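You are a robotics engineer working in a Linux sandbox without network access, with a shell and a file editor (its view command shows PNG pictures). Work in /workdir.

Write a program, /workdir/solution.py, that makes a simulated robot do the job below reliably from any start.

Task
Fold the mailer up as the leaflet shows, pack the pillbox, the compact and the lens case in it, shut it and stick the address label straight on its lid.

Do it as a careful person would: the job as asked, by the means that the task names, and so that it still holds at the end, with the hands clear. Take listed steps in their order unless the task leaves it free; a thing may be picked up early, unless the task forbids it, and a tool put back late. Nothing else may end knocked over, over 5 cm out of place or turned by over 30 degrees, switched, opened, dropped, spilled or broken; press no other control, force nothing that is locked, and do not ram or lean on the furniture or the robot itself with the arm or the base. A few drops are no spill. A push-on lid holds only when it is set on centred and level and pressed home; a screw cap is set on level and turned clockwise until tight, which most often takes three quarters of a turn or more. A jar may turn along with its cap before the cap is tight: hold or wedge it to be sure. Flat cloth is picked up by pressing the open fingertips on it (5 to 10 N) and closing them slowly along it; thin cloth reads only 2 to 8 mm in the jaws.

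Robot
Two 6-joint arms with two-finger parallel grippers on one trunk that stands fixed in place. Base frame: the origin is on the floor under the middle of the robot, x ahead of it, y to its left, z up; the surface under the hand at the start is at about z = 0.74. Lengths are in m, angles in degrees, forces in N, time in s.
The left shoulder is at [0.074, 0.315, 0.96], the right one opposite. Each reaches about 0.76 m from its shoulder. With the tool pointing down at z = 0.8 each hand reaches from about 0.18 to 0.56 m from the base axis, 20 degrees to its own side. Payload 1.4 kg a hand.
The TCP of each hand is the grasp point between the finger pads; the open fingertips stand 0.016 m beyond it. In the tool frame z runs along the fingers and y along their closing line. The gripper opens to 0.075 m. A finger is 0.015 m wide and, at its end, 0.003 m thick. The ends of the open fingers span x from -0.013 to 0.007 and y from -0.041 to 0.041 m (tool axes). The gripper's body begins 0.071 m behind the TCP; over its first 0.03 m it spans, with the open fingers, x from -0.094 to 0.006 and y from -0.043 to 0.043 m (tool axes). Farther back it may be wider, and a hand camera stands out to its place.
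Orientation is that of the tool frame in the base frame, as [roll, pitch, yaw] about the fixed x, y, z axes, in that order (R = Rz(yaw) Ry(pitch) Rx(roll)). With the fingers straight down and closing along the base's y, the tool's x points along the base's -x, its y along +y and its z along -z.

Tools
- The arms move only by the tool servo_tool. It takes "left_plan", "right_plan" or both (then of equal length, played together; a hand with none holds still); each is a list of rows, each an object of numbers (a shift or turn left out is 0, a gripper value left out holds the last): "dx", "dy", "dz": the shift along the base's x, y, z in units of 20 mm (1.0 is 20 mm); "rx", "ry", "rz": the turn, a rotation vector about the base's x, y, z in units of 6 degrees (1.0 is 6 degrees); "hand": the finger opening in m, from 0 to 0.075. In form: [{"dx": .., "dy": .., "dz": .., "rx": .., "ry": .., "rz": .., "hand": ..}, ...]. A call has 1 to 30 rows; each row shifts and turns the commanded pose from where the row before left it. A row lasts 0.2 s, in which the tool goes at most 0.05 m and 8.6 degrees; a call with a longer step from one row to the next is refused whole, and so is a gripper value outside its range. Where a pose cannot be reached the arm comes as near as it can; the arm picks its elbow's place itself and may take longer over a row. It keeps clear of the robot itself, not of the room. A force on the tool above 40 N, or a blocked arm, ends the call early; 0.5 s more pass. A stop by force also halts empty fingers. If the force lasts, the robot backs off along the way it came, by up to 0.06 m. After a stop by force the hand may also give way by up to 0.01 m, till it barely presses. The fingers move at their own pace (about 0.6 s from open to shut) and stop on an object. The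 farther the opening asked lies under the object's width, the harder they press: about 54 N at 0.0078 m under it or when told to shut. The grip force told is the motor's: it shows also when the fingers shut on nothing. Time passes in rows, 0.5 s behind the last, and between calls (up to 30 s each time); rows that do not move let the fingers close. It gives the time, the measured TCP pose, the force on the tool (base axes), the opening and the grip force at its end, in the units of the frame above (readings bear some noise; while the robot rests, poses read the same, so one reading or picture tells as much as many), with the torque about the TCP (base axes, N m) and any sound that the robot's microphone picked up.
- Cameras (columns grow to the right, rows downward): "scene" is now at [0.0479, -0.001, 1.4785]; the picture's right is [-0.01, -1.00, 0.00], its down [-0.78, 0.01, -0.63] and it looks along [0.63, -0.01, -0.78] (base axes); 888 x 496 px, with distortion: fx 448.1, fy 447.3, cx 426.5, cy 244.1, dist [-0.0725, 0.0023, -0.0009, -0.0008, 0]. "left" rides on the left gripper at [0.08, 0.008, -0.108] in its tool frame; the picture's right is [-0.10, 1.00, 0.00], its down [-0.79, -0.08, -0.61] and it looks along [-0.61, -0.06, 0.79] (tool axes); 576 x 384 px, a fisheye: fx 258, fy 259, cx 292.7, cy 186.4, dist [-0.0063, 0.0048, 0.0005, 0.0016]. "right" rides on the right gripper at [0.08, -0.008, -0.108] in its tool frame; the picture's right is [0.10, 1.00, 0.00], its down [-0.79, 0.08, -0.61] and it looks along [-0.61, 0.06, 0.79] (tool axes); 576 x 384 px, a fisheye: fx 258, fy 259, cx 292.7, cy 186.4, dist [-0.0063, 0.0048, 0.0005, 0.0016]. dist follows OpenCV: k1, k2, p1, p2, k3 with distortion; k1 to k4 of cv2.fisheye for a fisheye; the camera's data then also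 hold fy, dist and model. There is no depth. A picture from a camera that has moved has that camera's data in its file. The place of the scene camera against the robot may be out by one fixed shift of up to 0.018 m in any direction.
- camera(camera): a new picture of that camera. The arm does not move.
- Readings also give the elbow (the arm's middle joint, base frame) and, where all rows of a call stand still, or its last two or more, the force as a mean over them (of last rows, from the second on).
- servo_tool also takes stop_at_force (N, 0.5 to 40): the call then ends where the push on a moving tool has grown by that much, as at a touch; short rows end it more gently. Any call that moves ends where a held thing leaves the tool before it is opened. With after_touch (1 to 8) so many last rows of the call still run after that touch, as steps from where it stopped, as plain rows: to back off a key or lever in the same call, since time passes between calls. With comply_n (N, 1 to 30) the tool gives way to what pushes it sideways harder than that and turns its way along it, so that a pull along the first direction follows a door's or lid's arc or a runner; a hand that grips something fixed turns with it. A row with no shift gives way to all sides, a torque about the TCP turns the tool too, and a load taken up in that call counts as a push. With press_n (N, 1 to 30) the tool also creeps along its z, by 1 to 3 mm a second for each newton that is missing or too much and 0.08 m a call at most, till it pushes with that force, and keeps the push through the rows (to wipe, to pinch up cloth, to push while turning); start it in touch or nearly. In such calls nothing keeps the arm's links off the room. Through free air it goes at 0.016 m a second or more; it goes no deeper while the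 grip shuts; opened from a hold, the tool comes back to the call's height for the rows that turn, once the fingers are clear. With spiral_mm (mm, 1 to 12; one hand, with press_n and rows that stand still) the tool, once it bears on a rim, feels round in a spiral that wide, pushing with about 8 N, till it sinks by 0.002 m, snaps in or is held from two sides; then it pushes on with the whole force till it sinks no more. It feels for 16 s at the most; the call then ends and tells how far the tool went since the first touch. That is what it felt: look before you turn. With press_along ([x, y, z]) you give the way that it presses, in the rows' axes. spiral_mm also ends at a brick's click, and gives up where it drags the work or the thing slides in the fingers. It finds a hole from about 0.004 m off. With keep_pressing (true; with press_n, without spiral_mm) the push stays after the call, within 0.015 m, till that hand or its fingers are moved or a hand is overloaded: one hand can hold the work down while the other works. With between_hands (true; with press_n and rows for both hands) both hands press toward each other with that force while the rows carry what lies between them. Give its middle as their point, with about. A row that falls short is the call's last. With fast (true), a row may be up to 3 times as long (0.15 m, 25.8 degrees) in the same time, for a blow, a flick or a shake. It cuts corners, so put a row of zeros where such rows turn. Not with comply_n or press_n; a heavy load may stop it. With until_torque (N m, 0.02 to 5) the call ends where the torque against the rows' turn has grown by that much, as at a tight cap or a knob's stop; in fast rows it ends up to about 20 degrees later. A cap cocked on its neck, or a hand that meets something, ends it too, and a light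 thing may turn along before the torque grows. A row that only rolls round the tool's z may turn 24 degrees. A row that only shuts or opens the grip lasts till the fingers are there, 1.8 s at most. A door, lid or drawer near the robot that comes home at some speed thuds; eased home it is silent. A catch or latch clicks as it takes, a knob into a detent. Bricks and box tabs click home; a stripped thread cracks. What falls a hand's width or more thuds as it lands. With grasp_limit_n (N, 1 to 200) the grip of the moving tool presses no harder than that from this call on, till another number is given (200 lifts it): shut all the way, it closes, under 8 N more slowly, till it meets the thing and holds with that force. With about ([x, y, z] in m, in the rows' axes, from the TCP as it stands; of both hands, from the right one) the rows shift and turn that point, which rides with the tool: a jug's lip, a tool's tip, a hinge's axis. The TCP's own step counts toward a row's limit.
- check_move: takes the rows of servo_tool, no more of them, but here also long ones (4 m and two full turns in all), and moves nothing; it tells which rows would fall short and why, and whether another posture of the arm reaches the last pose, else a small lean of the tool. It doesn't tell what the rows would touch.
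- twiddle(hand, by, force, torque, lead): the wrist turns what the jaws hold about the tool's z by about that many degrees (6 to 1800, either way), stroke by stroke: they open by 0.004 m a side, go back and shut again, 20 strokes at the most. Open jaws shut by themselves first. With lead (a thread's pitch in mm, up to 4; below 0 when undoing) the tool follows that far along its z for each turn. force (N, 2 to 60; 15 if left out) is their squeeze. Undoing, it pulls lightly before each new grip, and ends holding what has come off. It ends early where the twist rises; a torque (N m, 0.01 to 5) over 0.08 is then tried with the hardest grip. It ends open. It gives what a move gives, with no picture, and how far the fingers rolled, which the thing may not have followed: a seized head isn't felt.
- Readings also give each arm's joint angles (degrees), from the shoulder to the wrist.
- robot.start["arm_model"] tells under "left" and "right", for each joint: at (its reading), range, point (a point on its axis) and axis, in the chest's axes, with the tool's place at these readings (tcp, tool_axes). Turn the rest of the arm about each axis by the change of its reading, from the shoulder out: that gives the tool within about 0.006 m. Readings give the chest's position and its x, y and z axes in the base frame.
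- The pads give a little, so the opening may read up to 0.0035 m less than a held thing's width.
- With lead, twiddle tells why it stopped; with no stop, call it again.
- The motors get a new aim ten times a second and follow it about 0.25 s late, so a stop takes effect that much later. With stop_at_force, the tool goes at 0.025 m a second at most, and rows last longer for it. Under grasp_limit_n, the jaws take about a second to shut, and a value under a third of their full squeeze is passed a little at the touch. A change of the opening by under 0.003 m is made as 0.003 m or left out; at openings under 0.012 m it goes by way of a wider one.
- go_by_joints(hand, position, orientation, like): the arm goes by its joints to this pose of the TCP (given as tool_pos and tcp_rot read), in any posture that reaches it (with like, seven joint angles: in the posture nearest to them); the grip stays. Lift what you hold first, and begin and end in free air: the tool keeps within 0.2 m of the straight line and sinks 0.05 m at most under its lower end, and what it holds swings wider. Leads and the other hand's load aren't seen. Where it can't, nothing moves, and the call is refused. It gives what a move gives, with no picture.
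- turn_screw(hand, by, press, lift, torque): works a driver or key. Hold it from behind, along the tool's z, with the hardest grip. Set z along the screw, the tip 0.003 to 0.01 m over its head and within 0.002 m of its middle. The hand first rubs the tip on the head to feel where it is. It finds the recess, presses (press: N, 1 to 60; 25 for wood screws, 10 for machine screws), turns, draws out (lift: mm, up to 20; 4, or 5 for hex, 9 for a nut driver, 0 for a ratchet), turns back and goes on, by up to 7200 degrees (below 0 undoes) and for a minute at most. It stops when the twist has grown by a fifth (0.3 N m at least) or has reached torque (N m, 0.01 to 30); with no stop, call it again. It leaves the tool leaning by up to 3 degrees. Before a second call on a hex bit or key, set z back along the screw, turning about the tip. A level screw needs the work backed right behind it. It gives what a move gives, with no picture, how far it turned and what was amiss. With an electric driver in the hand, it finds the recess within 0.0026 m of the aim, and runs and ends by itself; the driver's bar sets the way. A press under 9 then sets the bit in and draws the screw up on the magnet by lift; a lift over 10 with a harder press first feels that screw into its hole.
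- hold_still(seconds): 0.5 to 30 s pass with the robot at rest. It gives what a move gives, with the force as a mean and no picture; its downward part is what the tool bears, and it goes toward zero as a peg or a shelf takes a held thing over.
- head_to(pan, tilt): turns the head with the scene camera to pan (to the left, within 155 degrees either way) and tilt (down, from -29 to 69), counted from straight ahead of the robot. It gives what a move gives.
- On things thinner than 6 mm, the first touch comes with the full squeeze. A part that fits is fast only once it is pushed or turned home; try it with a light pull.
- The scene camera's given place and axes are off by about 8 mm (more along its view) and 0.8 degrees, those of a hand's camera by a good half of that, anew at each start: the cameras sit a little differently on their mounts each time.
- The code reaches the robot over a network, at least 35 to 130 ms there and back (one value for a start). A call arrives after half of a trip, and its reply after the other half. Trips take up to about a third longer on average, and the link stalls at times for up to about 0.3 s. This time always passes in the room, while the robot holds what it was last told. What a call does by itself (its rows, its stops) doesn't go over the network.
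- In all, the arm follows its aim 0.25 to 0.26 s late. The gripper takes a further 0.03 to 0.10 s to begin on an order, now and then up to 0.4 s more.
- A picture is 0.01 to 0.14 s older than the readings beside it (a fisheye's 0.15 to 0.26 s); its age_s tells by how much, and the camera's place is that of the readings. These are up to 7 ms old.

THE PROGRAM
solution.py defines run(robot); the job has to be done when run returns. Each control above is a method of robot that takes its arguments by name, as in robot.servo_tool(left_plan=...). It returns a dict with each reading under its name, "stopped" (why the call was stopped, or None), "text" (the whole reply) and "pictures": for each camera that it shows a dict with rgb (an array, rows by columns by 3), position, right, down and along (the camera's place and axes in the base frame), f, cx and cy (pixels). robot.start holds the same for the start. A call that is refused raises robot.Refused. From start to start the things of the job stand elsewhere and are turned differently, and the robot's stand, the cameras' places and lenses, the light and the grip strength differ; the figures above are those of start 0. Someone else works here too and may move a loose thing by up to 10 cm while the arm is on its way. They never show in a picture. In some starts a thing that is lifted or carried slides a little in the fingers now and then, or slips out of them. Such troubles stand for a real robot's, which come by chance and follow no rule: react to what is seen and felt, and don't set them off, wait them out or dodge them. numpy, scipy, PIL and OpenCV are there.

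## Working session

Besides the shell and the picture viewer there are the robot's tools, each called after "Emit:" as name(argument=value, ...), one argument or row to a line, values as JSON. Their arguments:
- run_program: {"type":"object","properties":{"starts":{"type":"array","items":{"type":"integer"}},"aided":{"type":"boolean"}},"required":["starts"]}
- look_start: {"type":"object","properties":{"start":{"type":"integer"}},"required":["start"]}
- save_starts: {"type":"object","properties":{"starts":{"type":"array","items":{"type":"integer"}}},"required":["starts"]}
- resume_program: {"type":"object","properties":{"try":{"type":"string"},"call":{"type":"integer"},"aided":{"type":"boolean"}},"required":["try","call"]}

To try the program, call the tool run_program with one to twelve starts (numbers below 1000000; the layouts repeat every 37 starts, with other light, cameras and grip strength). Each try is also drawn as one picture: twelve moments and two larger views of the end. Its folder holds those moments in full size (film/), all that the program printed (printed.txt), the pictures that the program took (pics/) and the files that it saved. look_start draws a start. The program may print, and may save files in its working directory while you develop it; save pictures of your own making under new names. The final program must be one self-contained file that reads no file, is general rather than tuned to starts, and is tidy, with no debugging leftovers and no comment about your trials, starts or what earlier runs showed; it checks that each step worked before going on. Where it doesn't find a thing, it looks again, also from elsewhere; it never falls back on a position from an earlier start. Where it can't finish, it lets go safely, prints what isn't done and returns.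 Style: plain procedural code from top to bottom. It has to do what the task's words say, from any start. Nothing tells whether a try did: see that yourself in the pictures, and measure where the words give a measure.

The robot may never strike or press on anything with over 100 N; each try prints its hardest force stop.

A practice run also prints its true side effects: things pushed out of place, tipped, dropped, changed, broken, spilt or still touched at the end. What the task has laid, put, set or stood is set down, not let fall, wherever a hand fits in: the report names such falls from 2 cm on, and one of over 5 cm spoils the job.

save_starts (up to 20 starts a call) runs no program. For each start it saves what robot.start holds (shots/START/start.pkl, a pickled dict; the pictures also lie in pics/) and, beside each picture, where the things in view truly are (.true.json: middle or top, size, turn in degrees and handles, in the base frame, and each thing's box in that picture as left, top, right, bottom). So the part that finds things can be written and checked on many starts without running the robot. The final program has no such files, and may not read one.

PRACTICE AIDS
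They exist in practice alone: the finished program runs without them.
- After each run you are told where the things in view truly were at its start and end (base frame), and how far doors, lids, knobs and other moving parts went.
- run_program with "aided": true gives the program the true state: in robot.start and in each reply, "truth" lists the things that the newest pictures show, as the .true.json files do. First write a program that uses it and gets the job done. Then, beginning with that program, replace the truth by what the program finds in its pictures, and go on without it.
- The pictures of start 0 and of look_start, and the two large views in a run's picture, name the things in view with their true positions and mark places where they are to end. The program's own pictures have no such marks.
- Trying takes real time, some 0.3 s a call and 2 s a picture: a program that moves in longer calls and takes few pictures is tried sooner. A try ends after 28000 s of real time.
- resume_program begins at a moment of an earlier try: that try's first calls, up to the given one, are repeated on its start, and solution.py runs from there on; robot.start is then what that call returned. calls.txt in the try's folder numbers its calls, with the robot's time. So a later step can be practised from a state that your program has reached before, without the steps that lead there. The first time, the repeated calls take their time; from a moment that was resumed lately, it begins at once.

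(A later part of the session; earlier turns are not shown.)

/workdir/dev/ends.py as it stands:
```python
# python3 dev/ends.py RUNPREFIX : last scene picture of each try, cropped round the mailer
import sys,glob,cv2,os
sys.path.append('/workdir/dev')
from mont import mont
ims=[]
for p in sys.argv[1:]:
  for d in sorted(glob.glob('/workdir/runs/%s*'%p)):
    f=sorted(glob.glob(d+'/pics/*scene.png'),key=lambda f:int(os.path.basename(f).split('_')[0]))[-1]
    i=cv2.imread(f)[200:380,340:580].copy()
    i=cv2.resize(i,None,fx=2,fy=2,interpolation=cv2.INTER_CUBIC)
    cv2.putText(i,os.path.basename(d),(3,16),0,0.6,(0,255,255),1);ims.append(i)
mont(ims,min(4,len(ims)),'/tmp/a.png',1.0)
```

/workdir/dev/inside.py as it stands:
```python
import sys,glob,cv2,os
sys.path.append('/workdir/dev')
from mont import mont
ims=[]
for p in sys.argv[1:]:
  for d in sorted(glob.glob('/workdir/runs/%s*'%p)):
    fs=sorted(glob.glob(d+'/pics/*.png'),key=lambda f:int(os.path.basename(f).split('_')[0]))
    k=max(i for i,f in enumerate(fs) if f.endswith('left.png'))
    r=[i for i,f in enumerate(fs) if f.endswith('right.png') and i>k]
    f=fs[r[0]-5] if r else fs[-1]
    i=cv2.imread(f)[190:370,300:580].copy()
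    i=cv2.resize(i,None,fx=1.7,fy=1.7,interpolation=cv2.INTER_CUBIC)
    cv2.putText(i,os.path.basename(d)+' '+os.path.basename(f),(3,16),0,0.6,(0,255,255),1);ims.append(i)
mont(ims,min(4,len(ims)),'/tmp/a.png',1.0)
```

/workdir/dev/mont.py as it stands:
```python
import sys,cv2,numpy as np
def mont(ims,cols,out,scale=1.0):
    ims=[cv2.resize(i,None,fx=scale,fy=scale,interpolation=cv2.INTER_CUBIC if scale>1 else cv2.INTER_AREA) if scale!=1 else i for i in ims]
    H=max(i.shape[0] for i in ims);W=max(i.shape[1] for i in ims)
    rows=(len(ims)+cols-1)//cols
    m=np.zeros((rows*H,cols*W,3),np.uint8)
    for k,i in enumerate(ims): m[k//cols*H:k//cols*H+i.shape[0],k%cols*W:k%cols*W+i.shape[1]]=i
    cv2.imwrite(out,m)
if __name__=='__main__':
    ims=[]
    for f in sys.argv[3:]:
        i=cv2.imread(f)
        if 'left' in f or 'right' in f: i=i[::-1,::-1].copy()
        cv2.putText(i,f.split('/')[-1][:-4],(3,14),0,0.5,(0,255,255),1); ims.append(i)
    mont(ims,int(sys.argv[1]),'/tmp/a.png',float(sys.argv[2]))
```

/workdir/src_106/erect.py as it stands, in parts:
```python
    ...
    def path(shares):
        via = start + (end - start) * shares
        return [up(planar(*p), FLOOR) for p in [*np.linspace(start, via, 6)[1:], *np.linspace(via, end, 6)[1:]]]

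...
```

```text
truly, parts that move: mailer right front ear turns from 90 (shut) to 0 (open) degrees: -0 at the start, -75.9 to 168.5 on the way, 89.5 at the end; mailer front wall turns from 90 (shut) to 0 (open) degrees: 0 at the start, -39.2 to 160.4 on the way, 89.4 at the end; mailer right outer wall turns from 90 (shut) to 0 (open) degrees: -0 at the start, -1.9 to 90.6 on the way, 89.6 at the end; mailer right wall top turns from 90 (shut) to 0 (open) degrees: 0 at the start, -0.1 to 89.6 on the way, 87 at the end; mailer left front ear turns from 90 (shut) to 0 (open) degrees: -0 at the start, -75.9 to 164.9 on the way, 89.5 at the end; mailer right inner wall turns from 90 (shut) to 0 (open) degrees: 0 at the start, 0 to 132.5 on the way, 92.3 at the end; mailer left outer wall turns from 90 (shut) to 0 (open) degrees: -0 at the start, -2 to 90.5 on the way, 89.6 at the end; mailer right back ear turns from 90 (shut) to 0 (open) degrees: 0 at the start, 0 to 160.2 on the way, 89.5 at the end
The mailer is packed, shut and labelled.

start 1118: the program ran to its end; ended at 1227 s after 658 calls; force stops 0; side effects: none; picture: runs/107_start1118/film.png
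truly, at the start (base frame, m): mailer middle [0.451, 0.025, 0.741], turned -104.0 degrees; pillbox middle [0.613, 0.478, 0.759], turned 16.0 degrees; mailer inside top [0.455, 0.024, 0.743], turned -104.0 degrees; compact middle [0.635, 0.401, 0.758], turned 16.0 degrees; lens case middle [0.657, 0.324, 0.758], turned 16.0 degrees; address label middle [0.535, -0.304, 0.815], turned -102.0 degrees; mailer right front ear middle [0.34, -0.061, 0.741], turned to -0.0 degrees (shut 90.0, open 0.0); mailer front wall middle [0.366, 0.046, 0.741], turned to 0.0 degrees (shut 90.0, open 0.0); mailer right outer wall middle [0.421, -0.092, 0.741], turned to -0.0 degrees (shut 90.0, open 0.0); mailer right wall top middle [0.413, -0.125, 0.741], turned to 0.0 degrees (shut 90.0, open 0.0); mailer right inner wall middle [0.404, -0.159, 0.741], turned to 0.0 degrees (shut 90.0, open 0.0); mailer left front ear middle [0.394, 0.153, 0.741], turned to -0.0 degrees (shut 90.0, open 0.0); mailer right back ear middle [0.508, -0.103, 0.741], turned to 0.0 degrees (shut 90.0, open 0.0); mailer back wall middle [0.536, 0.003, 0.741], turned to -0.0 degrees (shut 90.0, open 0.0); mailer left outer wall middle [0.48, 0.141, 0.741], turned to -0.0 degrees (shut 90.0, open 0.0); mailer left wall top middle [0.489, 0.175, 0.741], turned to 0.0 degrees (shut 90.0, open 0.0)
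truly, at the end (base frame, m): lens case middle [0.403, 0.022, 0.751], turned -87.0 degrees; address label middle [0.42, 0.025, 0.806], turned -87.0 degrees; mailer left wall top middle [0.414, 0.135, 0.805], turned to 87.0 degrees (shut 90.0, open 0.0); label feeder middle [0.572, -0.312, 0.777], turned -102.0 degrees; mailer left outer wall middle [0.414, 0.139, 0.773], turned to 89.6 degrees (shut 90.0, open 0.0); mailer left inner wall middle [0.414, 0.131, 0.774], turned to 92.3 degrees (shut 90.0, open 0.0); mailer lid middle [0.418, 0.05, 0.804], turned to 89.6 degrees (shut 90.0, open 0.0)
truly, parts that move: mailer right front ear turns from 90 (shut) to 0 (open) degrees: -0 at the start, -72.6 to 168.8 on the way, 89.5 at the end; mailer front wall turns from 90 (shut) to 0 (open) degrees: 0 at the start, -41.8 to 159.4 on the way, 89.4 at the end; mailer right outer wall turns from 90 (shut) to 0 (open) degrees: -0 at the start, -2.7 to 90.4 on the way, 89.6 at the end; mailer right wall top turns from 90 (shut) to 0 (open) degrees: 0 at the start, -0.1 to 88.8 on the way, 86.2 at the end; mailer right inner wall turns from 90 (shut) to 0 (open) degrees: 0 at the start, 0 to 128.9 on the way, 93.2 at the end; mailer left front ear turns from 90 (shut) to 0 (open) degrees: -0 at the start, -72.6 to 163.1 on the way, 89.5 at the end; mailer right back ear turns from 90 (shut) to 0 (open) degrees: 0 at the start, 0 to 163.1 on the way, 89.5 at the end; mailer back wall turns from 90 (shut) to 0 (open) degrees: -0 at the start, -0.1 to 137.8 on the way, 90.9 at the end
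The mailer is packed, shut and labelled.

start 1119: the program ran to its end; ended at 1299 s after 710 calls; force stops 0; side effects: none; picture: runs/107_start1119/film.png
truly, at the start (base frame, m): mailer middle [0.4, -0.105, 0.741], turned -96.0 degrees; pillbox middle [0.618, 0.364, 0.759], turned -34.0 degrees; mailer inside top [0.404, -0.106, 0.743], turned -96.0 degrees; compact middle [0.574, 0.298, 0.758], turned -34.0 degrees; lens case middle [0.529, 0.231, 0.758], turned -34.0 degrees; address label middle [0.395, -0.475, 0.815], turned -82.0 degrees; mailer front wall middle [0.313, -0.096, 0.741], turned to 0.0 degrees (shut 90.0, open 0.0); mailer right front ear middle [0.302, -0.205, 0.741], turned to -0.0 degrees (shut 90.0, open 0.0); mailer left front ear middle [0.325, 0.013, 0.741], turned to -0.0 degrees (shut 90.0, open 0.0); mailer right outer wall middle [0.387, -0.225, 0.741], turned to -0.0 degrees (shut 90.0, open 0.0); mailer left outer wall middle [0.413, 0.014, 0.741], turned to -0.0 degrees (shut 90.0, open 0.0); mailer right wall top middle [0.383, -0.259, 0.741], turned to 0.0 degrees (shut 90.0, open 0.0); mailer back wall middle [0.487, -0.115, 0.741], turned to -0.0 degrees (shut 90.0, open 0.0); mailer left wall top middle [0.416, 0.049, 0.741], turned to 0.0 degrees (shut 90.0, open 0.0); mailer right back ear middle [0.474, -0.224, 0.741], turned to 0.0 degrees (shut 90.0, open 0.0); mailer right inner wall middle [0.379, -0.293, 0.741], turned to 0.0 degrees (shut 90.0, open 0.0)
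truly, at the end (base frame, m): mailer middle [0.443, -0.05, 0.741], turned -89.0 degrees; lens case middle [0.428, -0.084, 0.751], turned -89.0 degrees; address label middle [0.445, -0.068, 0.805], turned -90.0 degrees; label feeder middle [0.432, -0.47, 0.777], turned -82.0 degrees; mailer right wall top middle [0.444, -0.135, 0.805], turned to 86.7 degrees (shut 90.0, open 0.0); mailer right front ear middle [0.412, -0.135, 0.772], turned to 89.5 degrees (shut 90.0, open 0.0); mailer right outer wall middle [0.444, -0.138, 0.773], turned to 89.6 degrees (shut 90.0, open 0.0); mailer right lid wing middle [0.445, -0.126, 0.78], turned to 92.1 degrees (shut 90.0, open 0.0); mailer right inner wall middle [0.444, -0.131, 0.774], turned to 92.7 degrees (shut 90.0, open 0.0); mailer right back ear middle [0.475, -0.135, 0.771], turned to 89.5 degrees (shut 90.0, open 0.0); lost property board middle [0.571, 0.294, 0.745], turned -34.0 degrees; mailer lid middle [0.444, -0.05, 0.803], turned to 90.3 degrees (shut 90.0, open 0.0); mailer tuck flap middle [0.39, -0.05, 0.774], turned to 89.4 degrees (shut 90.0, open 0.0); mailer front wall middle [0.387, -0.05, 0.773], turned to 89.3 degrees (shut 90.0, open 0.0)
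truly, parts that move: mailer front wall turns from 90 (shut) to 0 (open) degrees: 0 at the start, -39.1 to 160.1 on the way, 89.3 at the end; mailer right front ear turns from 90 (shut) to 0 (open) degrees: -0 at the start, -74.9 to 172 on the way, 89.5 at the end; mailer left front ear turns from 90 (shut) to 0 (open) degrees: -0 at the start, -74.9 to 172 on the way, 89.6 at the end; mailer right outer wall turns from 90 (shut) to 0 (open) degrees: -0 at the start, -1.9 to 90.4 on the way, 89.6 at the end; mailer left outer wall turns from 90 (shut) to 0 (open) degrees: -0 at the start, -1.8 to 90.5 on the way, 89.6 at the end; mailer right wall top turns from 90 (shut) to 0 (open) degrees: 0 at the start, -0.2 to 89 on the way, 86.7 at the end; mailer back wall turns from 90 (shut) to 0 (open) degrees: -0 at the start, -0.1 to 96.3 on the way, 91 at the end; mailer left wall top turns from 90 (shut) to 0 (open) degrees: 0 at the start, -0.1 to 86.7 on the way, 85.6 at the end
The mailer is packed, shut and labelled.

start 1120: the program ran to its end; ended at 1323 s after 684 calls; force stops 0; side effects: none; picture: runs/107_start1120/film.png
truly, at the start (base frame, m): mailer middle [0.463, -0.09, 0.741], turned -149.0 degrees; pillbox middle [0.598, 0.348, 0.759], turned -10.0 degrees; mailer inside top [0.465, -0.093, 0.743], turned -149.0 degrees; compact middle [0.584, 0.27, 0.758], turned -10.0 degrees; lens case middle [0.569, 0.191, 0.758], turned -10.0 degrees; address label middle [0.423, -0.521, 0.815], turned -98.0 degrees; mailer right wall top middle [0.33, -0.169, 0.741], turned to 0.0 degrees (shut 90.0, open 0.0); mailer right outer wall middle [0.36, -0.151, 0.741], turned to -0.0 degrees (shut 90.0, open 0.0); mailer right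 inner wall middle [0.3, -0.187, 0.741], turned to 0.0 degrees (shut 90.0, open 0.0); mailer right back ear middle [0.413, -0.221, 0.741], turned to 0.0 degrees (shut 90.0, open 0.0); mailer right front ear middle [0.324, -0.072, 0.741], turned to -0.0 degrees (shut 90.0, open 0.0); mailer back wall middle [0.508, -0.166, 0.741], turned to -0.0 degrees (shut 90.0, open 0.0); mailer right lid wing middle [0.466, -0.291, 0.741], turned to 0.0 degrees (shut 90.0, open 0.0); mailer front wall middle [0.418, -0.015, 0.741], turned to 0.0 degrees (shut 90.0, open 0.0); mailer lid middle [0.552, -0.24, 0.741], turned to -0.0 degrees (shut 90.0, open 0.0); mailer left back ear middle [0.602, -0.108, 0.741], turned to 0.0 degrees (shut 90.0, open 0.0)
truly, at the end (base frame, m): mailer middle [0.426, -0.017, 0.741], turned -91.0 degrees; pillbox middle [0.464, -0.018, 0.752], turned -91.0 degrees; lens case middle [0.41, -0.048, 0.751], turned -91.0 degrees; address label middle [0.425, -0.038, 0.804], turned -91.0 degrees; label feeder middle [0.461, -0.526, 0.777], turned -99.0 degrees; mailer right wall top middle [0.425, -0.103, 0.805], turned to 89.4 degrees (shut 90.0, open 0.0); mailer right outer wall middle [0.425, -0.106, 0.773], turned to 89.6 degrees (shut 90.0, open 0.0); mailer right inner wall middle [0.425, -0.099, 0.774], turned to 90.0 degrees (shut 90.0, open 0.0); mailer right back ear middle [0.456, -0.103, 0.771], turned to 89.5 degrees (shut 90.0, open 0.0); mailer left wall top middle [0.426, 0.068, 0.805], turned to 86.3 degrees (shut 90.0, open 0.0); lost property board middle [0.583, 0.265, 0.745], turned -10.0 degrees
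truly, parts that move: mailer right wall top turns from 90 (shut) to 0 (open) degrees: 0 at the start, -0.4 to 92.2 on the way, 89.4 at the end; mailer right outer wall turns from 90 (shut) to 0 (open) degrees: -0 at the start, -1.8 to 90.4 on the way, 89.6 at the end; mailer right inner wall turns from 90 (shut) to 0 (open) degrees: 0 at the start, 0 to 129.8 on the way, 90 at the end; mailer right back ear turns from 90 (shut) to 0 (open) degrees: 0 at the start, -0.1 to 164.6 on the way, 89.5 at the end; mailer right front ear turns from 90 (shut) to 0 (open) degrees: -0 at the start, -73.5 to 164.1 on the way, 89.5 at the end; mailer back wall turns from 90 (shut) to 0 (open) degrees: -0 at the start, -0.2 to 137.1 on the way, 90.9 at the end; mailer right lid wing turns from 90 (shut) to 0 (open) degrees: 0 at the start, 0 to 168.2 on the way, 94.4 at the end; mailer front wall turns from 90 (shut) to 0 (open) degrees: 0 at the start, -40 to 159.7 on the way, 89.4 at the end
The mailer is packed, shut and labelled.

start 1133: the program ran to its end; ended at 1270 s after 702 calls; force stops 0; side effects: none; picture: runs/107_start1133/film.png
truly, at the start (base frame, m): mailer middle [0.381, 0.038, 0.741], turned -76.0 degrees; pillbox middle [0.558, 0.475, 0.759], turned -26.0 degrees; mailer inside top [0.385, 0.039, 0.743], turned -76.0 degrees; compact middle [0.522, 0.403, 0.758], turned -26.0 degrees; lens case middle [0.487, 0.332, 0.758], turned -26.0 degrees; address label middle [0.348, -0.372, 0.815], turned -76.0 degrees; mailer front wall middle [0.296, 0.017, 0.741], turned to 0.0 degrees (shut 90.0, open 0.0); mailer right front ear middle [0.323, -0.09, 0.741], turned to -0.0 degrees (shut 90.0, open 0.0); mailer left inner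 wall middle [0.337, 0.221, 0.741], turned to 0.0 degrees (shut 90.0, open 0.0); mailer right outer wall middle [0.41, -0.079, 0.741], turned to -0.0 degrees (shut 90.0, open 0.0); mailer right wall top middle [0.418, -0.113, 0.741], turned to 0.0 degrees (shut 90.0, open 0.0); mailer left wall top middle [0.345, 0.188, 0.741], turned to 0.0 degrees (shut 90.0, open 0.0); mailer left front ear middle [0.271, 0.124, 0.741], turned to -0.0 degrees (shut 90.0, open 0.0); mailer right inner wall middle [0.426, -0.146, 0.741], turned to 0.0 degrees (shut 90.0, open 0.0); lost property board middle [0.52, 0.399, 0.745], turned -26.0 degrees; mailer left outer wall middle [0.353, 0.154, 0.741], turned to -0.0 degrees (shut 90.0, open 0.0)
truly, at the end (base frame, m): lens case middle [0.409, -0.116, 0.751], turned -88.0 degrees; address label middle [0.428, -0.106, 0.805], turned -90.0 degrees; label feeder middle [0.384, -0.363, 0.777], turned -76.0 degrees; mailer right wall top middle [0.425, -0.175, 0.805], turned to 86.7 degrees (shut 90.0, open 0.0); mailer right front ear middle [0.393, -0.175, 0.772], turned to 89.5 degrees (shut 90.0, open 0.0); mailer right outer wall middle [0.425, -0.178, 0.773], turned to 89.6 degrees (shut 90.0, open 0.0); mailer right lid wing middle [0.426, -0.165, 0.78], turned to 93.3 degrees (shut 90.0, open 0.0); mailer right inner wall middle [0.425, -0.171, 0.774], turned to 92.6 degrees (shut 90.0, open 0.0); lost property board middle [0.52, 0.399, 0.745], turned -26.0 degrees; mailer lid middle [0.424, -0.09, 0.803], turned to 90.8 degrees (shut 90.0, open 0.0); mailer front wall middle [0.367, -0.09, 0.773], turned to 89.4 degrees (shut 90.0, open 0.0); mailer tuck flap middle [0.37, -0.09, 0.773], turned to 88.8 degrees (shut 90.0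, open 0.0)
truly, parts that move: mailer front wall turns from 90 (shut) to 0 (open) degrees: 0 at the start, -43.3 to 159.7 on the way, 89.4 at the end; mailer right front ear turns from 90 (shut) to 0 (open) degrees: -0 at the start, -73.5 to 171.9 on the way, 89.5 at the end; mailer left inner wall turns from 90 (shut) to 0 (open) degrees: 0 at the start, 0 to 137.8 on the way, 94.1 at the end; mailer right outer wall turns from 90 (shut) to 0 (open) degrees: -0 at the start, -2.4 to 90.4 on the way, 89.6 at the end; mailer right wall top turns from 90 (shut) to 0 (open) degrees: 0 at the start, -0.2 to 88.8 on the way, 86.7 at the end; mailer left wall top turns from 90 (shut) to 0 (open) degrees: 0 at the start, -0.1 to 87.5 on the way, 85.2 at the end; mailer left front ear turns from 90 (shut) to 0 (open) degrees: -0 at the start, -73.5 to 165.3 on the way, 89.5 at the end; mailer right inner wall turns from 90 (shut) to 0 (open) degrees: 0 at the start, 0 to 130.9 on the way, 92.6 at the end
The mailer is packed, shut and labelled.

start 1146: the program ran to its end; ended at 1331 s after 718 calls; force stops 0; side effects: none; picture: runs/107_start1146/film.png
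truly, at the start (base frame, m): mailer middle [0.459, 0.001, 0.741], turned -35.0 degrees; pillbox middle [0.491, 0.332, 0.759], turned 90.0 degrees; mailer inside top [0.461, 0.004, 0.743], turned -35.0 degrees; compact middle [0.571, 0.332, 0.758], turned 90.0 degrees; lens case middle [0.651, 0.332, 0.758], turned 90.0 degrees; address label middle [0.431, -0.405, 0.815], turned -112.0 degrees; mailer front wall middle [0.409, -0.071, 0.741], turned to 0.0 degrees (shut 90.0, open 0.0); mailer left front ear middle [0.319, -0.007, 0.741], turned to -0.0 degrees (shut 90.0, open 0.0); mailer right front ear middle [0.499, -0.133, 0.741], turned to -0.0 degrees (shut 90.0, open 0.0); mailer left outer wall middle [0.361, 0.07, 0.741], turned to -0.0 degrees (shut 90.0, open 0.0); mailer left wall top middle [0.333, 0.09, 0.741], turned to 0.0 degrees (shut 90.0, open 0.0); mailer left inner wall middle [0.305, 0.11, 0.741], turned to 0.0 degrees (shut 90.0, open 0.0); mailer right outer wall middle [0.557, -0.068, 0.741], turned to -0.0 degrees (shut 90.0, open 0.0); mailer back wall middle [0.51, 0.073, 0.741], turned to -0.0 degrees (shut 90.0, open 0.0); mailer left back ear middle [0.419, 0.135, 0.741], turned to 0.0 degrees (shut 90.0, open 0.0); mailer right wall top middle [0.586, -0.089, 0.741], turned to 0.0 degrees (shut 90.0, open 0.0)
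truly, at the end (base frame, m): mailer middle [0.431, 0.008, 0.741], turned -87.0 degrees; pillbox middle [0.467, 0.001, 0.752], turned 90.0 degrees; lens case middle [0.416, -0.028, 0.751], turned -87.0 degrees; address label middle [0.43, -0.007, 0.805], turned -87.0 degrees; label feeder middle [0.466, -0.42, 0.777], turned -112.0 degrees; mailer right wall top middle [0.435, -0.077, 0.805], turned to 86.4 degrees (shut 90.0, open 0.0); mailer right outer wall middle [0.435, -0.08, 0.773], turned to 89.6 degrees (shut 90.0, open 0.0); mailer left wall top middle [0.426, 0.093, 0.805], turned to 87.8 degrees (shut 90.0, open 0.0); mailer right inner wall middle [0.435, -0.073, 0.774], turned to 92.9 degrees (shut 90.0, open 0.0); mailer right lid wing middle [0.435, -0.068, 0.78], turned to 90.7 degrees (shut 90.0, open 0.0); lost property board middle [0.576, 0.332, 0.745], turned 90.0 degrees; mailer left outer wall middle [0.426, 0.097, 0.773], turned to 89.6 degrees (shut 90.0, open 0.0)
truly, parts that move: mailer front wall turns from 90 (shut) to 0 (open) degrees: 0 at the start, -40.3 to 160.5 on the way, 89.4 at the end; mailer left front ear turns from 90 (shut) to 0 (open) degrees: -0 at the start, -76.3 to 163.9 on the way, 89.5 at the end; mailer right front ear turns from 90 (shut) to 0 (open) degrees: -0 at the start, -76.3 to 172 on the way, 89.5 at the end; mailer left outer wall turns from 90 (shut) to 0 (open) degrees: -0 at the start, -2 to 90.5 on the way, 89.6 at the end; mailer left wall top turns from 90 (shut) to 0 (open) degrees: 0 at the start, -0.1 to 88.9 on the way, 87.8 at the end; mailer left inner wall turns from 90 (shut) to 0 (open) degrees: 0 at the start, -0.1 to 136.9 on the way, 91.6 at the end; mailer right outer wall turns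 from 90 (shut) to 0 (open) degrees: -0 at the start, -2.1 to 90.5 on the way, 89.6 at the end; mailer back wall turns from 90 (shut) to 0 (open) degrees: -0 at the start, -0.1 to 120.3 on the way, 90.9 at the end
The mailer is packed, shut and labelled.
```

```bash
cd /workdir && python3 dev/inside.py 107 && cp /tmp/a.png /tmp/b.png && python3 dev/ends.py 107 && cmp solution.py runs/107_start1110/solution.py && cmp solution.py runs/106_start1134/solution.py && echo same; for d in runs/106* runs/107*; do echo -n "$(basename $d): "; grep go_by_joints $d/calls.txt | tr '\n' ';'; echo; done
```

```text
same
106_start1134: 
106_start1135: 
106_start1136: 
106_start1137: 474 893.8 s go_by_joints;480 901.4 s go_by_joints;502 932.4 s go_by_joints;508 941.0 s go_by_joints;
106_start1138: 
106_start1139: 501 963.4 s go_by_joints;507 971.0 s go_by_joints;
106_start1140: 491 902.9 s go_by_joints;497 910.0 s go_by_joints;
106_start1141: 
106_start1142: 
106_start1143: 425 800.2 s go_by_joints;431 807.6 s go_by_joints;446 830.4 s go_by_joints;452 837.8 s go_by_joints;508 930.2 s go_by_joints;514 937.7 s go_by_joints;
106_start1144: 
106_start1145: 488 917.7 s go_by_joints;494 924.9 s go_by_joints;
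107_start1110: 
107_start1111: 
107_start1113: 352 667.0 s go_by_joints;
107_start1114: 
107_start1115: 
107_start1116: 
107_start1117: 
107_start1118: 
107_start1119: 
107_start1120: 
107_start1133: 456 856.7 s go_by_joints;462 863.8 s go_by_joints;
107_start1146: 
```

View /tmp/a.png

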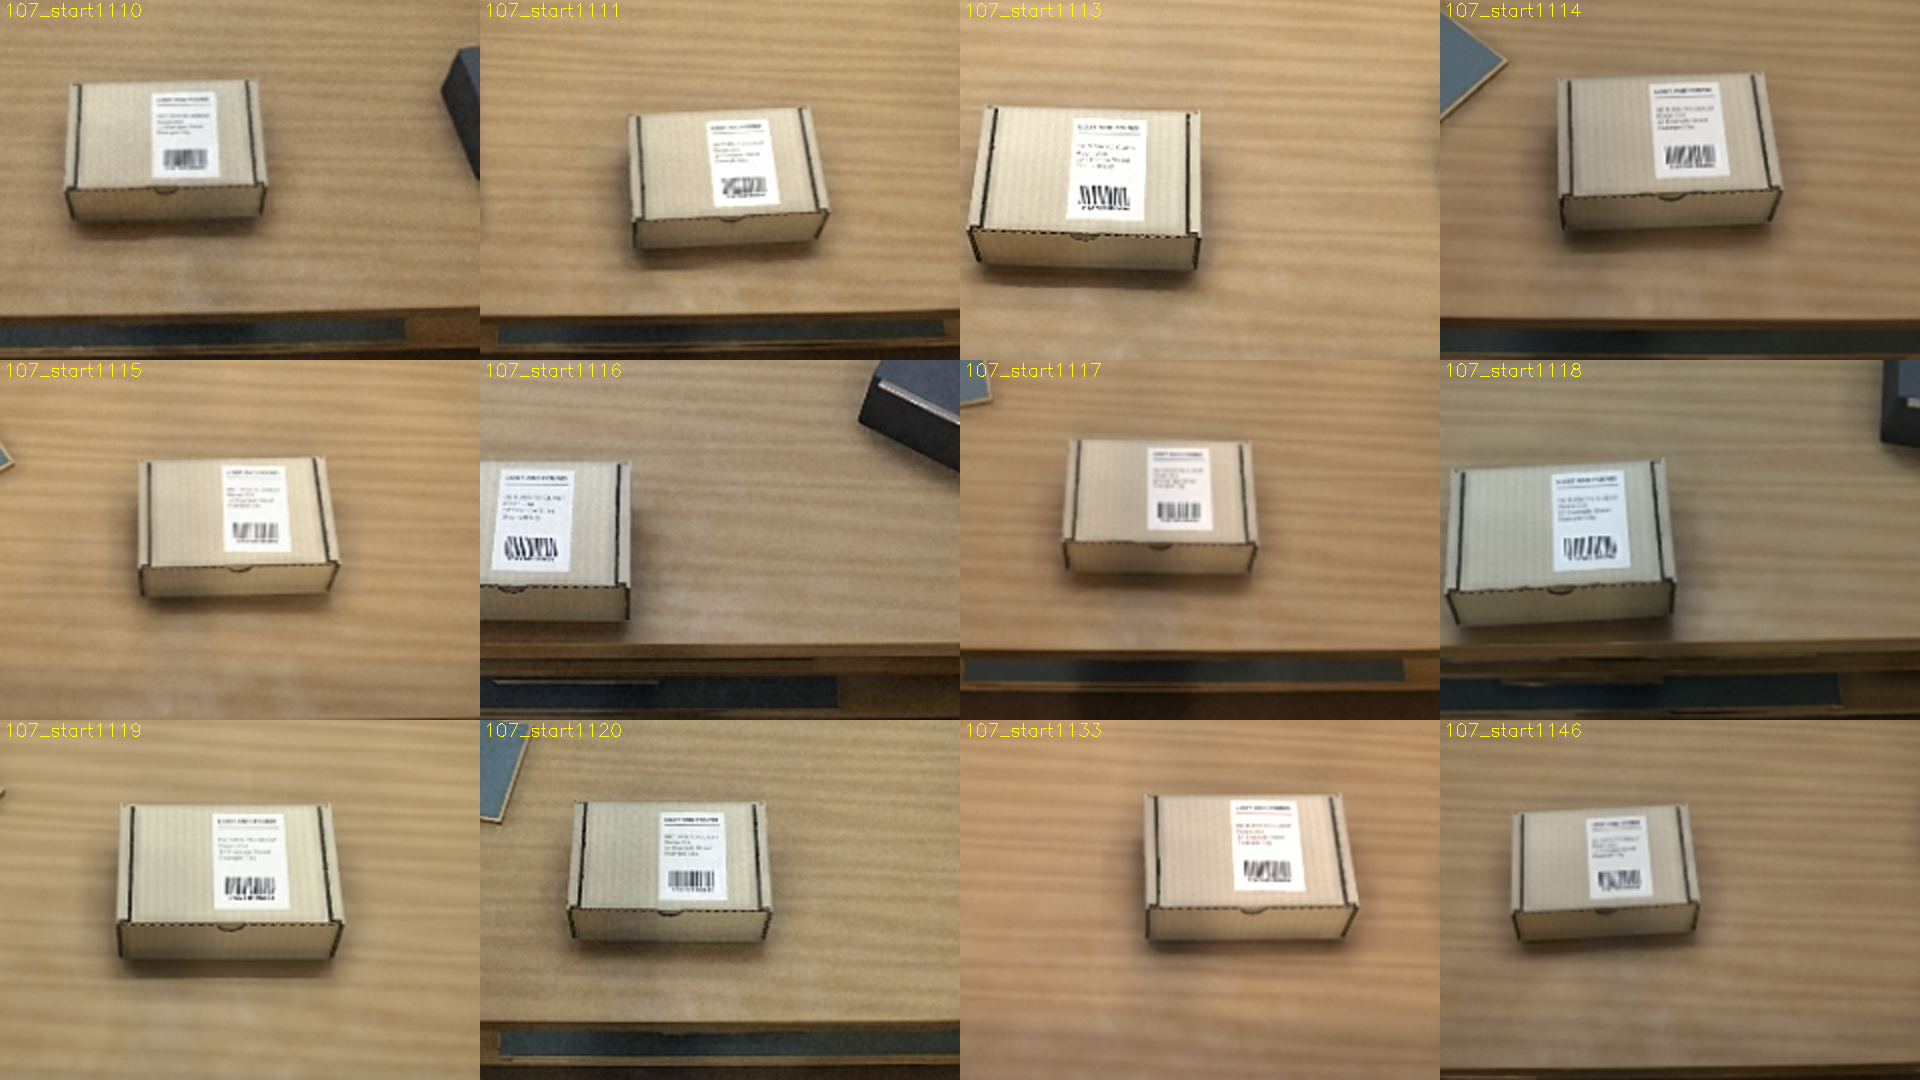

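View /tmp/b.png

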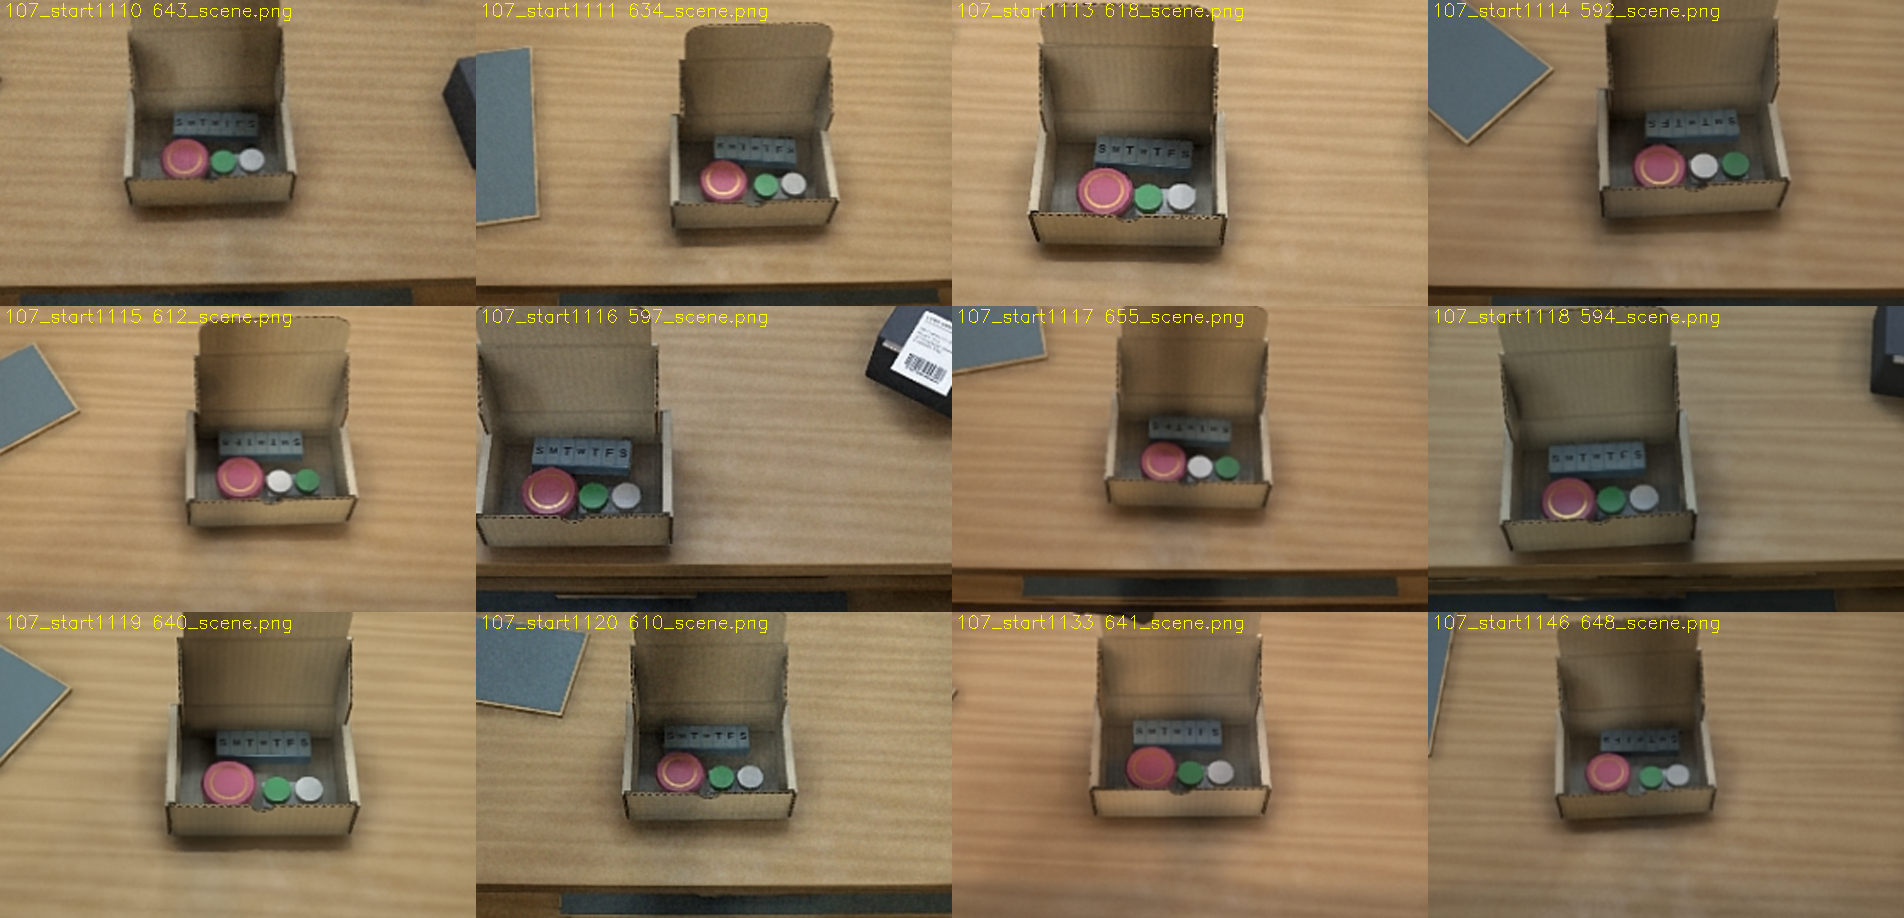

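```bash
cd /workdir && cat > /tmp/r.py <<'E'
import sys,glob,cv2,os,numpy as np
rows=[]
for d in sorted(glob.glob('/workdir/runs/10[67]*')):
    calls=[l.split() for l in open(d+'/calls.txt')]
    g=[int(c[0]) for c in calls if c[-1]=='go_by_joints']
    if len(g)<2: continue
    fs=sorted(glob.glob(d+'/pics/*.png'),key=lambda f:int(os.path.basename(f).split('_')[0]))
    n=lambda f:int(os.path.basename(f).split('_')[0])
    for k in g[::2]:
        lastleft=[f for f in fs if n(f)<k and f.endswith('left.png')][-1]
        before=[f for f in fs if n(f)<n(lastleft) and f.endswith('scene.png')][-1]
        after=[f for f in fs if n(f)>k and f.endswith('scene.png')][0]
        print(os.path.basename(d),k,'hover',n(lastleft),'calls after hover',k-n(lastleft),[os.path.basename(f) for f in fs if n(lastleft)<n(f)<k])
        pair=[]
        for f in (before,after):
            i=cv2.imread(f)[110:370,150:530].copy()
            cv2.putText(i,os.path.basename(d)[9:]+' '+os.path.basename(f),(3,14),0,0.5,(0,255,255),1); pair.append(i)
        rows.append(np.hstack(pair))
while len(rows)%2: rows.append(rows[0]*0)
cv2.imwrite('/tmp/a.png',np.vstack([np.hstack(rows[i:i+2]) for i in range(0,len(rows),2)]))
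E
python3 /tmp/r.py
```

```text
106_start1137 474 hover 470 calls after hover 4 []
106_start1137 502 hover 470 calls after hover 32 ['480_scene.png', '494_scene.png', '495_scene.png', '497_scene.png', '498_scene.png', '499_scene.png']
106_start1139 501 hover 498 calls after hover 3 []
106_start1140 491 hover 488 calls after hover 3 []
106_start1143 425 hover 28 calls after hover 397 ['034_right.png', '037_right.png', '039_right.png', '043_right.png', '046_right.png', '050_right.png', '054_right.png', '059_scene.png', '060_scene.png', '061_scene.png', '073_scene.png', '076_scene.png', '105_scene.png', '107_scene.png', '120_scene.png', '134_scene.png', '139_scene.png', '170_scene.png', '171_scene.png', '176_scene.png', '183_scene.png', '206_scene.png', '232_scene.png', '246_scene.png', '271_scene.png', '286_scene.png', '324_scene.png', '361_scene.png', '366_scene.png', '407_scene.png', '416_scene.png']
106_start1143 446 hover 28 calls after hover 418 ['034_right.png', '037_right.png', '039_right.png', '043_right.png', '046_right.png', '050_right.png', '054_right.png', '059_scene.png', '060_scene.png', '061_scene.png', '073_scene.png', '076_scene.png', '105_scene.png', '107_scene.png', '120_scene.png', '134_scene.png', '139_scene.png', '170_scene.png', '171_scene.png', '176_scene.png', '183_scene.png', '206_scene.png', '232_scene.png', '246_scene.png', '271_scene.png', '286_scene.png', '324_scene.png', '361_scene.png', '366_scene.png', '407_scene.png', '416_scene.png']
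106_start1143 508 hover 503 calls after hover 5 []
106_start1145 488 hover 481 calls after hover 7 []
107_start1133 456 hover 26 calls after hover 430 ['033_right.png', '036_right.png', '038_right.png', '041_right.png', '044_right.png', '048_right.png', '052_right.png', '057_scene.png', '058_scene.png', '059_scene.png', '071_scene.png', '074_scene.png', '101_scene.png', '103_scene.png', '120_scene.png', '129_scene.png', '134_scene.png', '165_scene.png', '166_scene.png', '171_scene.png', '178_scene.png', '201_scene.png', '224_scene.png', '239_scene.png', '265_scene.png', '278_scene.png', '314_scene.png', '352_scene.png', '357_scene.png', '391_scene.png', '405_scene.png', '413_scene.png', '453_scene.png', '455_scene.png']
```

View /tmp/a.png

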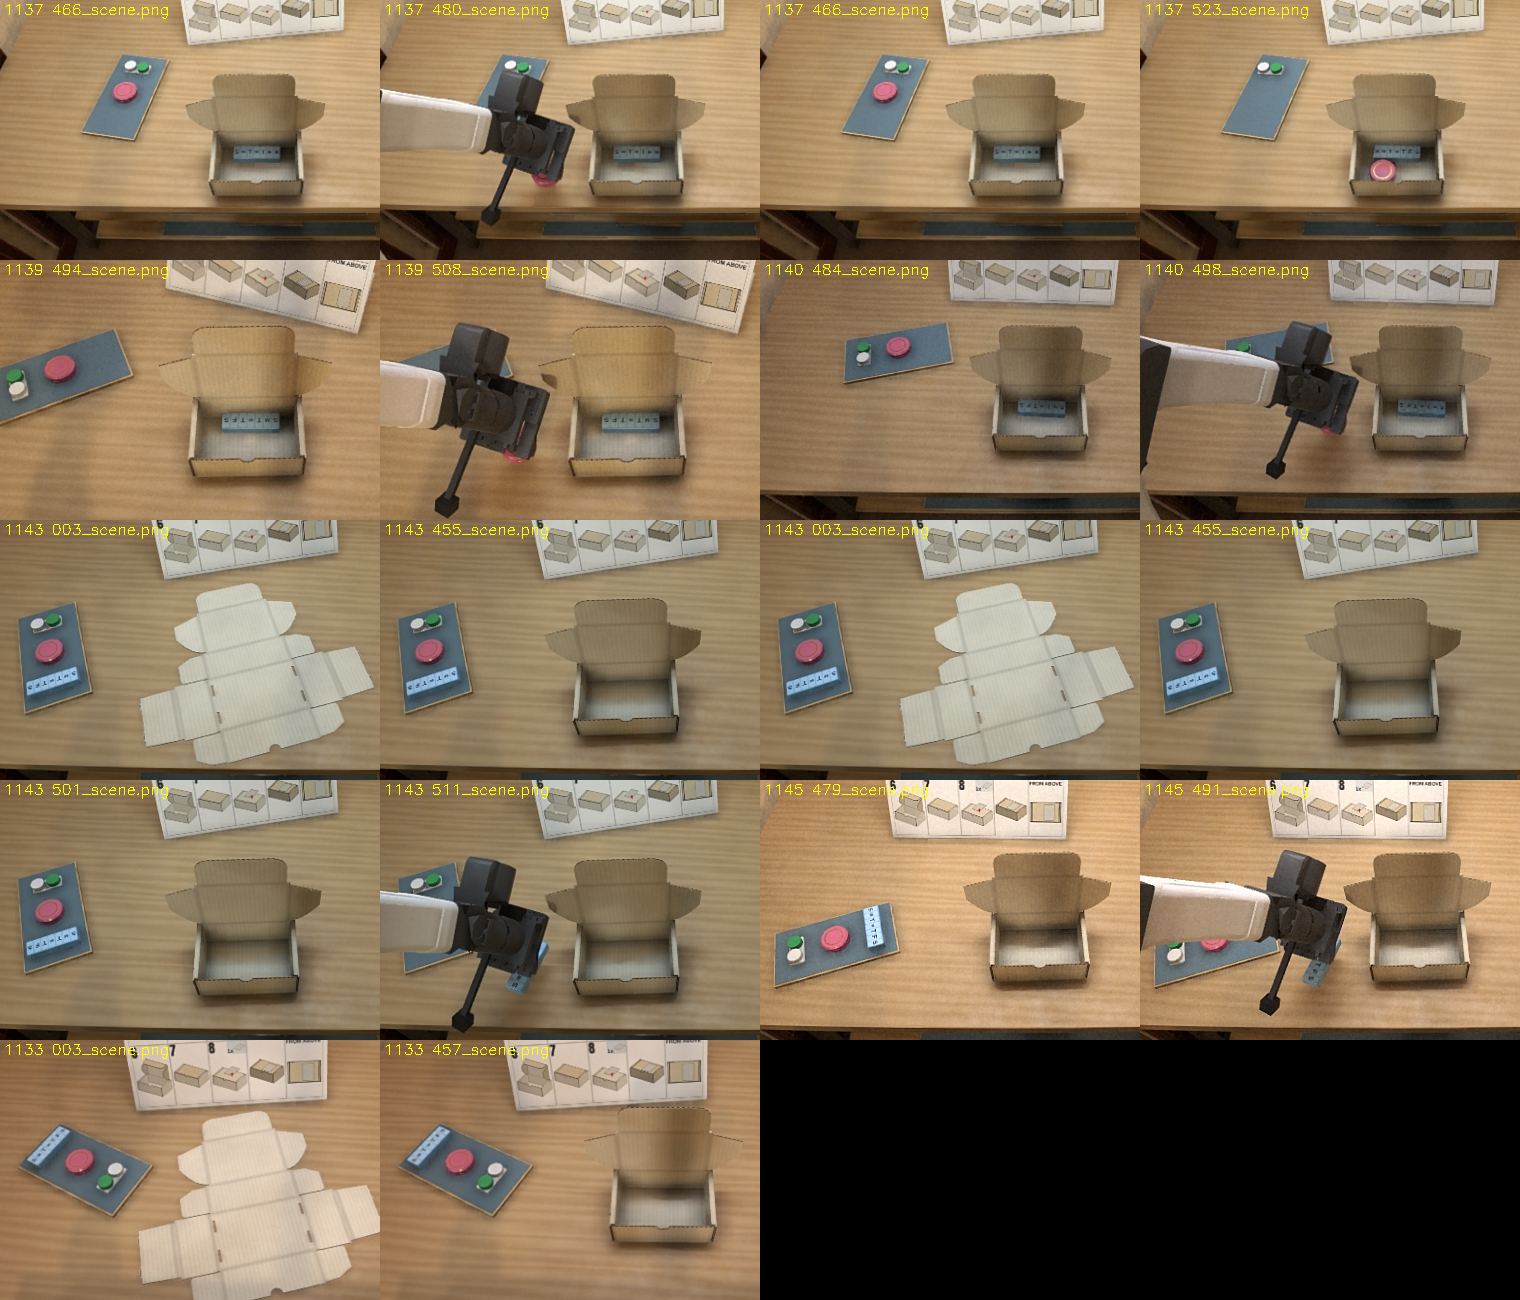

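```bash
cd /workdir && cat > /tmp/r.py <<'E'
import sys,glob,cv2,os,numpy as np
rows=[]
for d in sorted(glob.glob('/workdir/runs/10[67]*')):
    calls=[l.split() for l in open(d+'/calls.txt')]
    g=[int(c[0]) for c in calls if c[-1]=='go_by_joints']
    if len(g)<2: continue
    fs=sorted(glob.glob(d+'/pics/*.png'),key=lambda f:int(os.path.basename(f).split('_')[0]))
    fs=[f for f in fs if not os.path.basename(f).startswith('000')]
    cams=[int(c[0]) for c in calls if c[-1]=='camera']
    m=dict(zip(fs[::-1],cams[::-1])); n=lambda f:m.get(f,0)
    for k in g[::2]:
        lastleft=[f for f in fs if n(f)<k and f.endswith('left.png')][-1]
        before=[f for f in fs if n(f)<n(lastleft) and f.endswith('scene.png')][-1]
        after=[f for f in fs if n(f)>k and f.endswith('scene.png')][0]
        print(os.path.basename(d),len(fs),len(cams),k,'hover',n(lastleft),'calls after hover',k-n(lastleft),[os.path.basename(f) for f in fs if n(lastleft)<n(f)<k][:5])
        pair=[]
        for f in (before,after):
            i=cv2.imread(f)[110:370,120:500].copy()
            cv2.putText(i,os.path.basename(d)[9:]+' '+os.path.basename(f),(3,14),0,0.5,(0,255,255),1); pair.append(i)
        rows.append(np.hstack(pair))
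while len(rows)%2: rows.append(rows[0]*0)
cv2.imwrite('/tmp/a.png',np.vstack([np.hstack(rows[i:i+2]) for i in range(0,len(rows),2)]))
E
python3 /tmp/r.py
```

```text
106_start1137 88 88 474 hover 462 calls after hover 12 []
106_start1137 88 88 502 hover 490 calls after hover 12 []
106_start1139 81 81 501 hover 485 calls after hover 16 []
106_start1140 81 81 491 hover 479 calls after hover 12 []
106_start1143 95 95 425 hover 420 calls after hover 5 []
106_start1143 95 95 446 hover 441 calls after hover 5 []
106_start1143 95 95 508 hover 492 calls after hover 16 []
106_start1145 84 84 488 hover 473 calls after hover 15 []
107_start1133 83 83 456 hover 451 calls after hover 5 []
```

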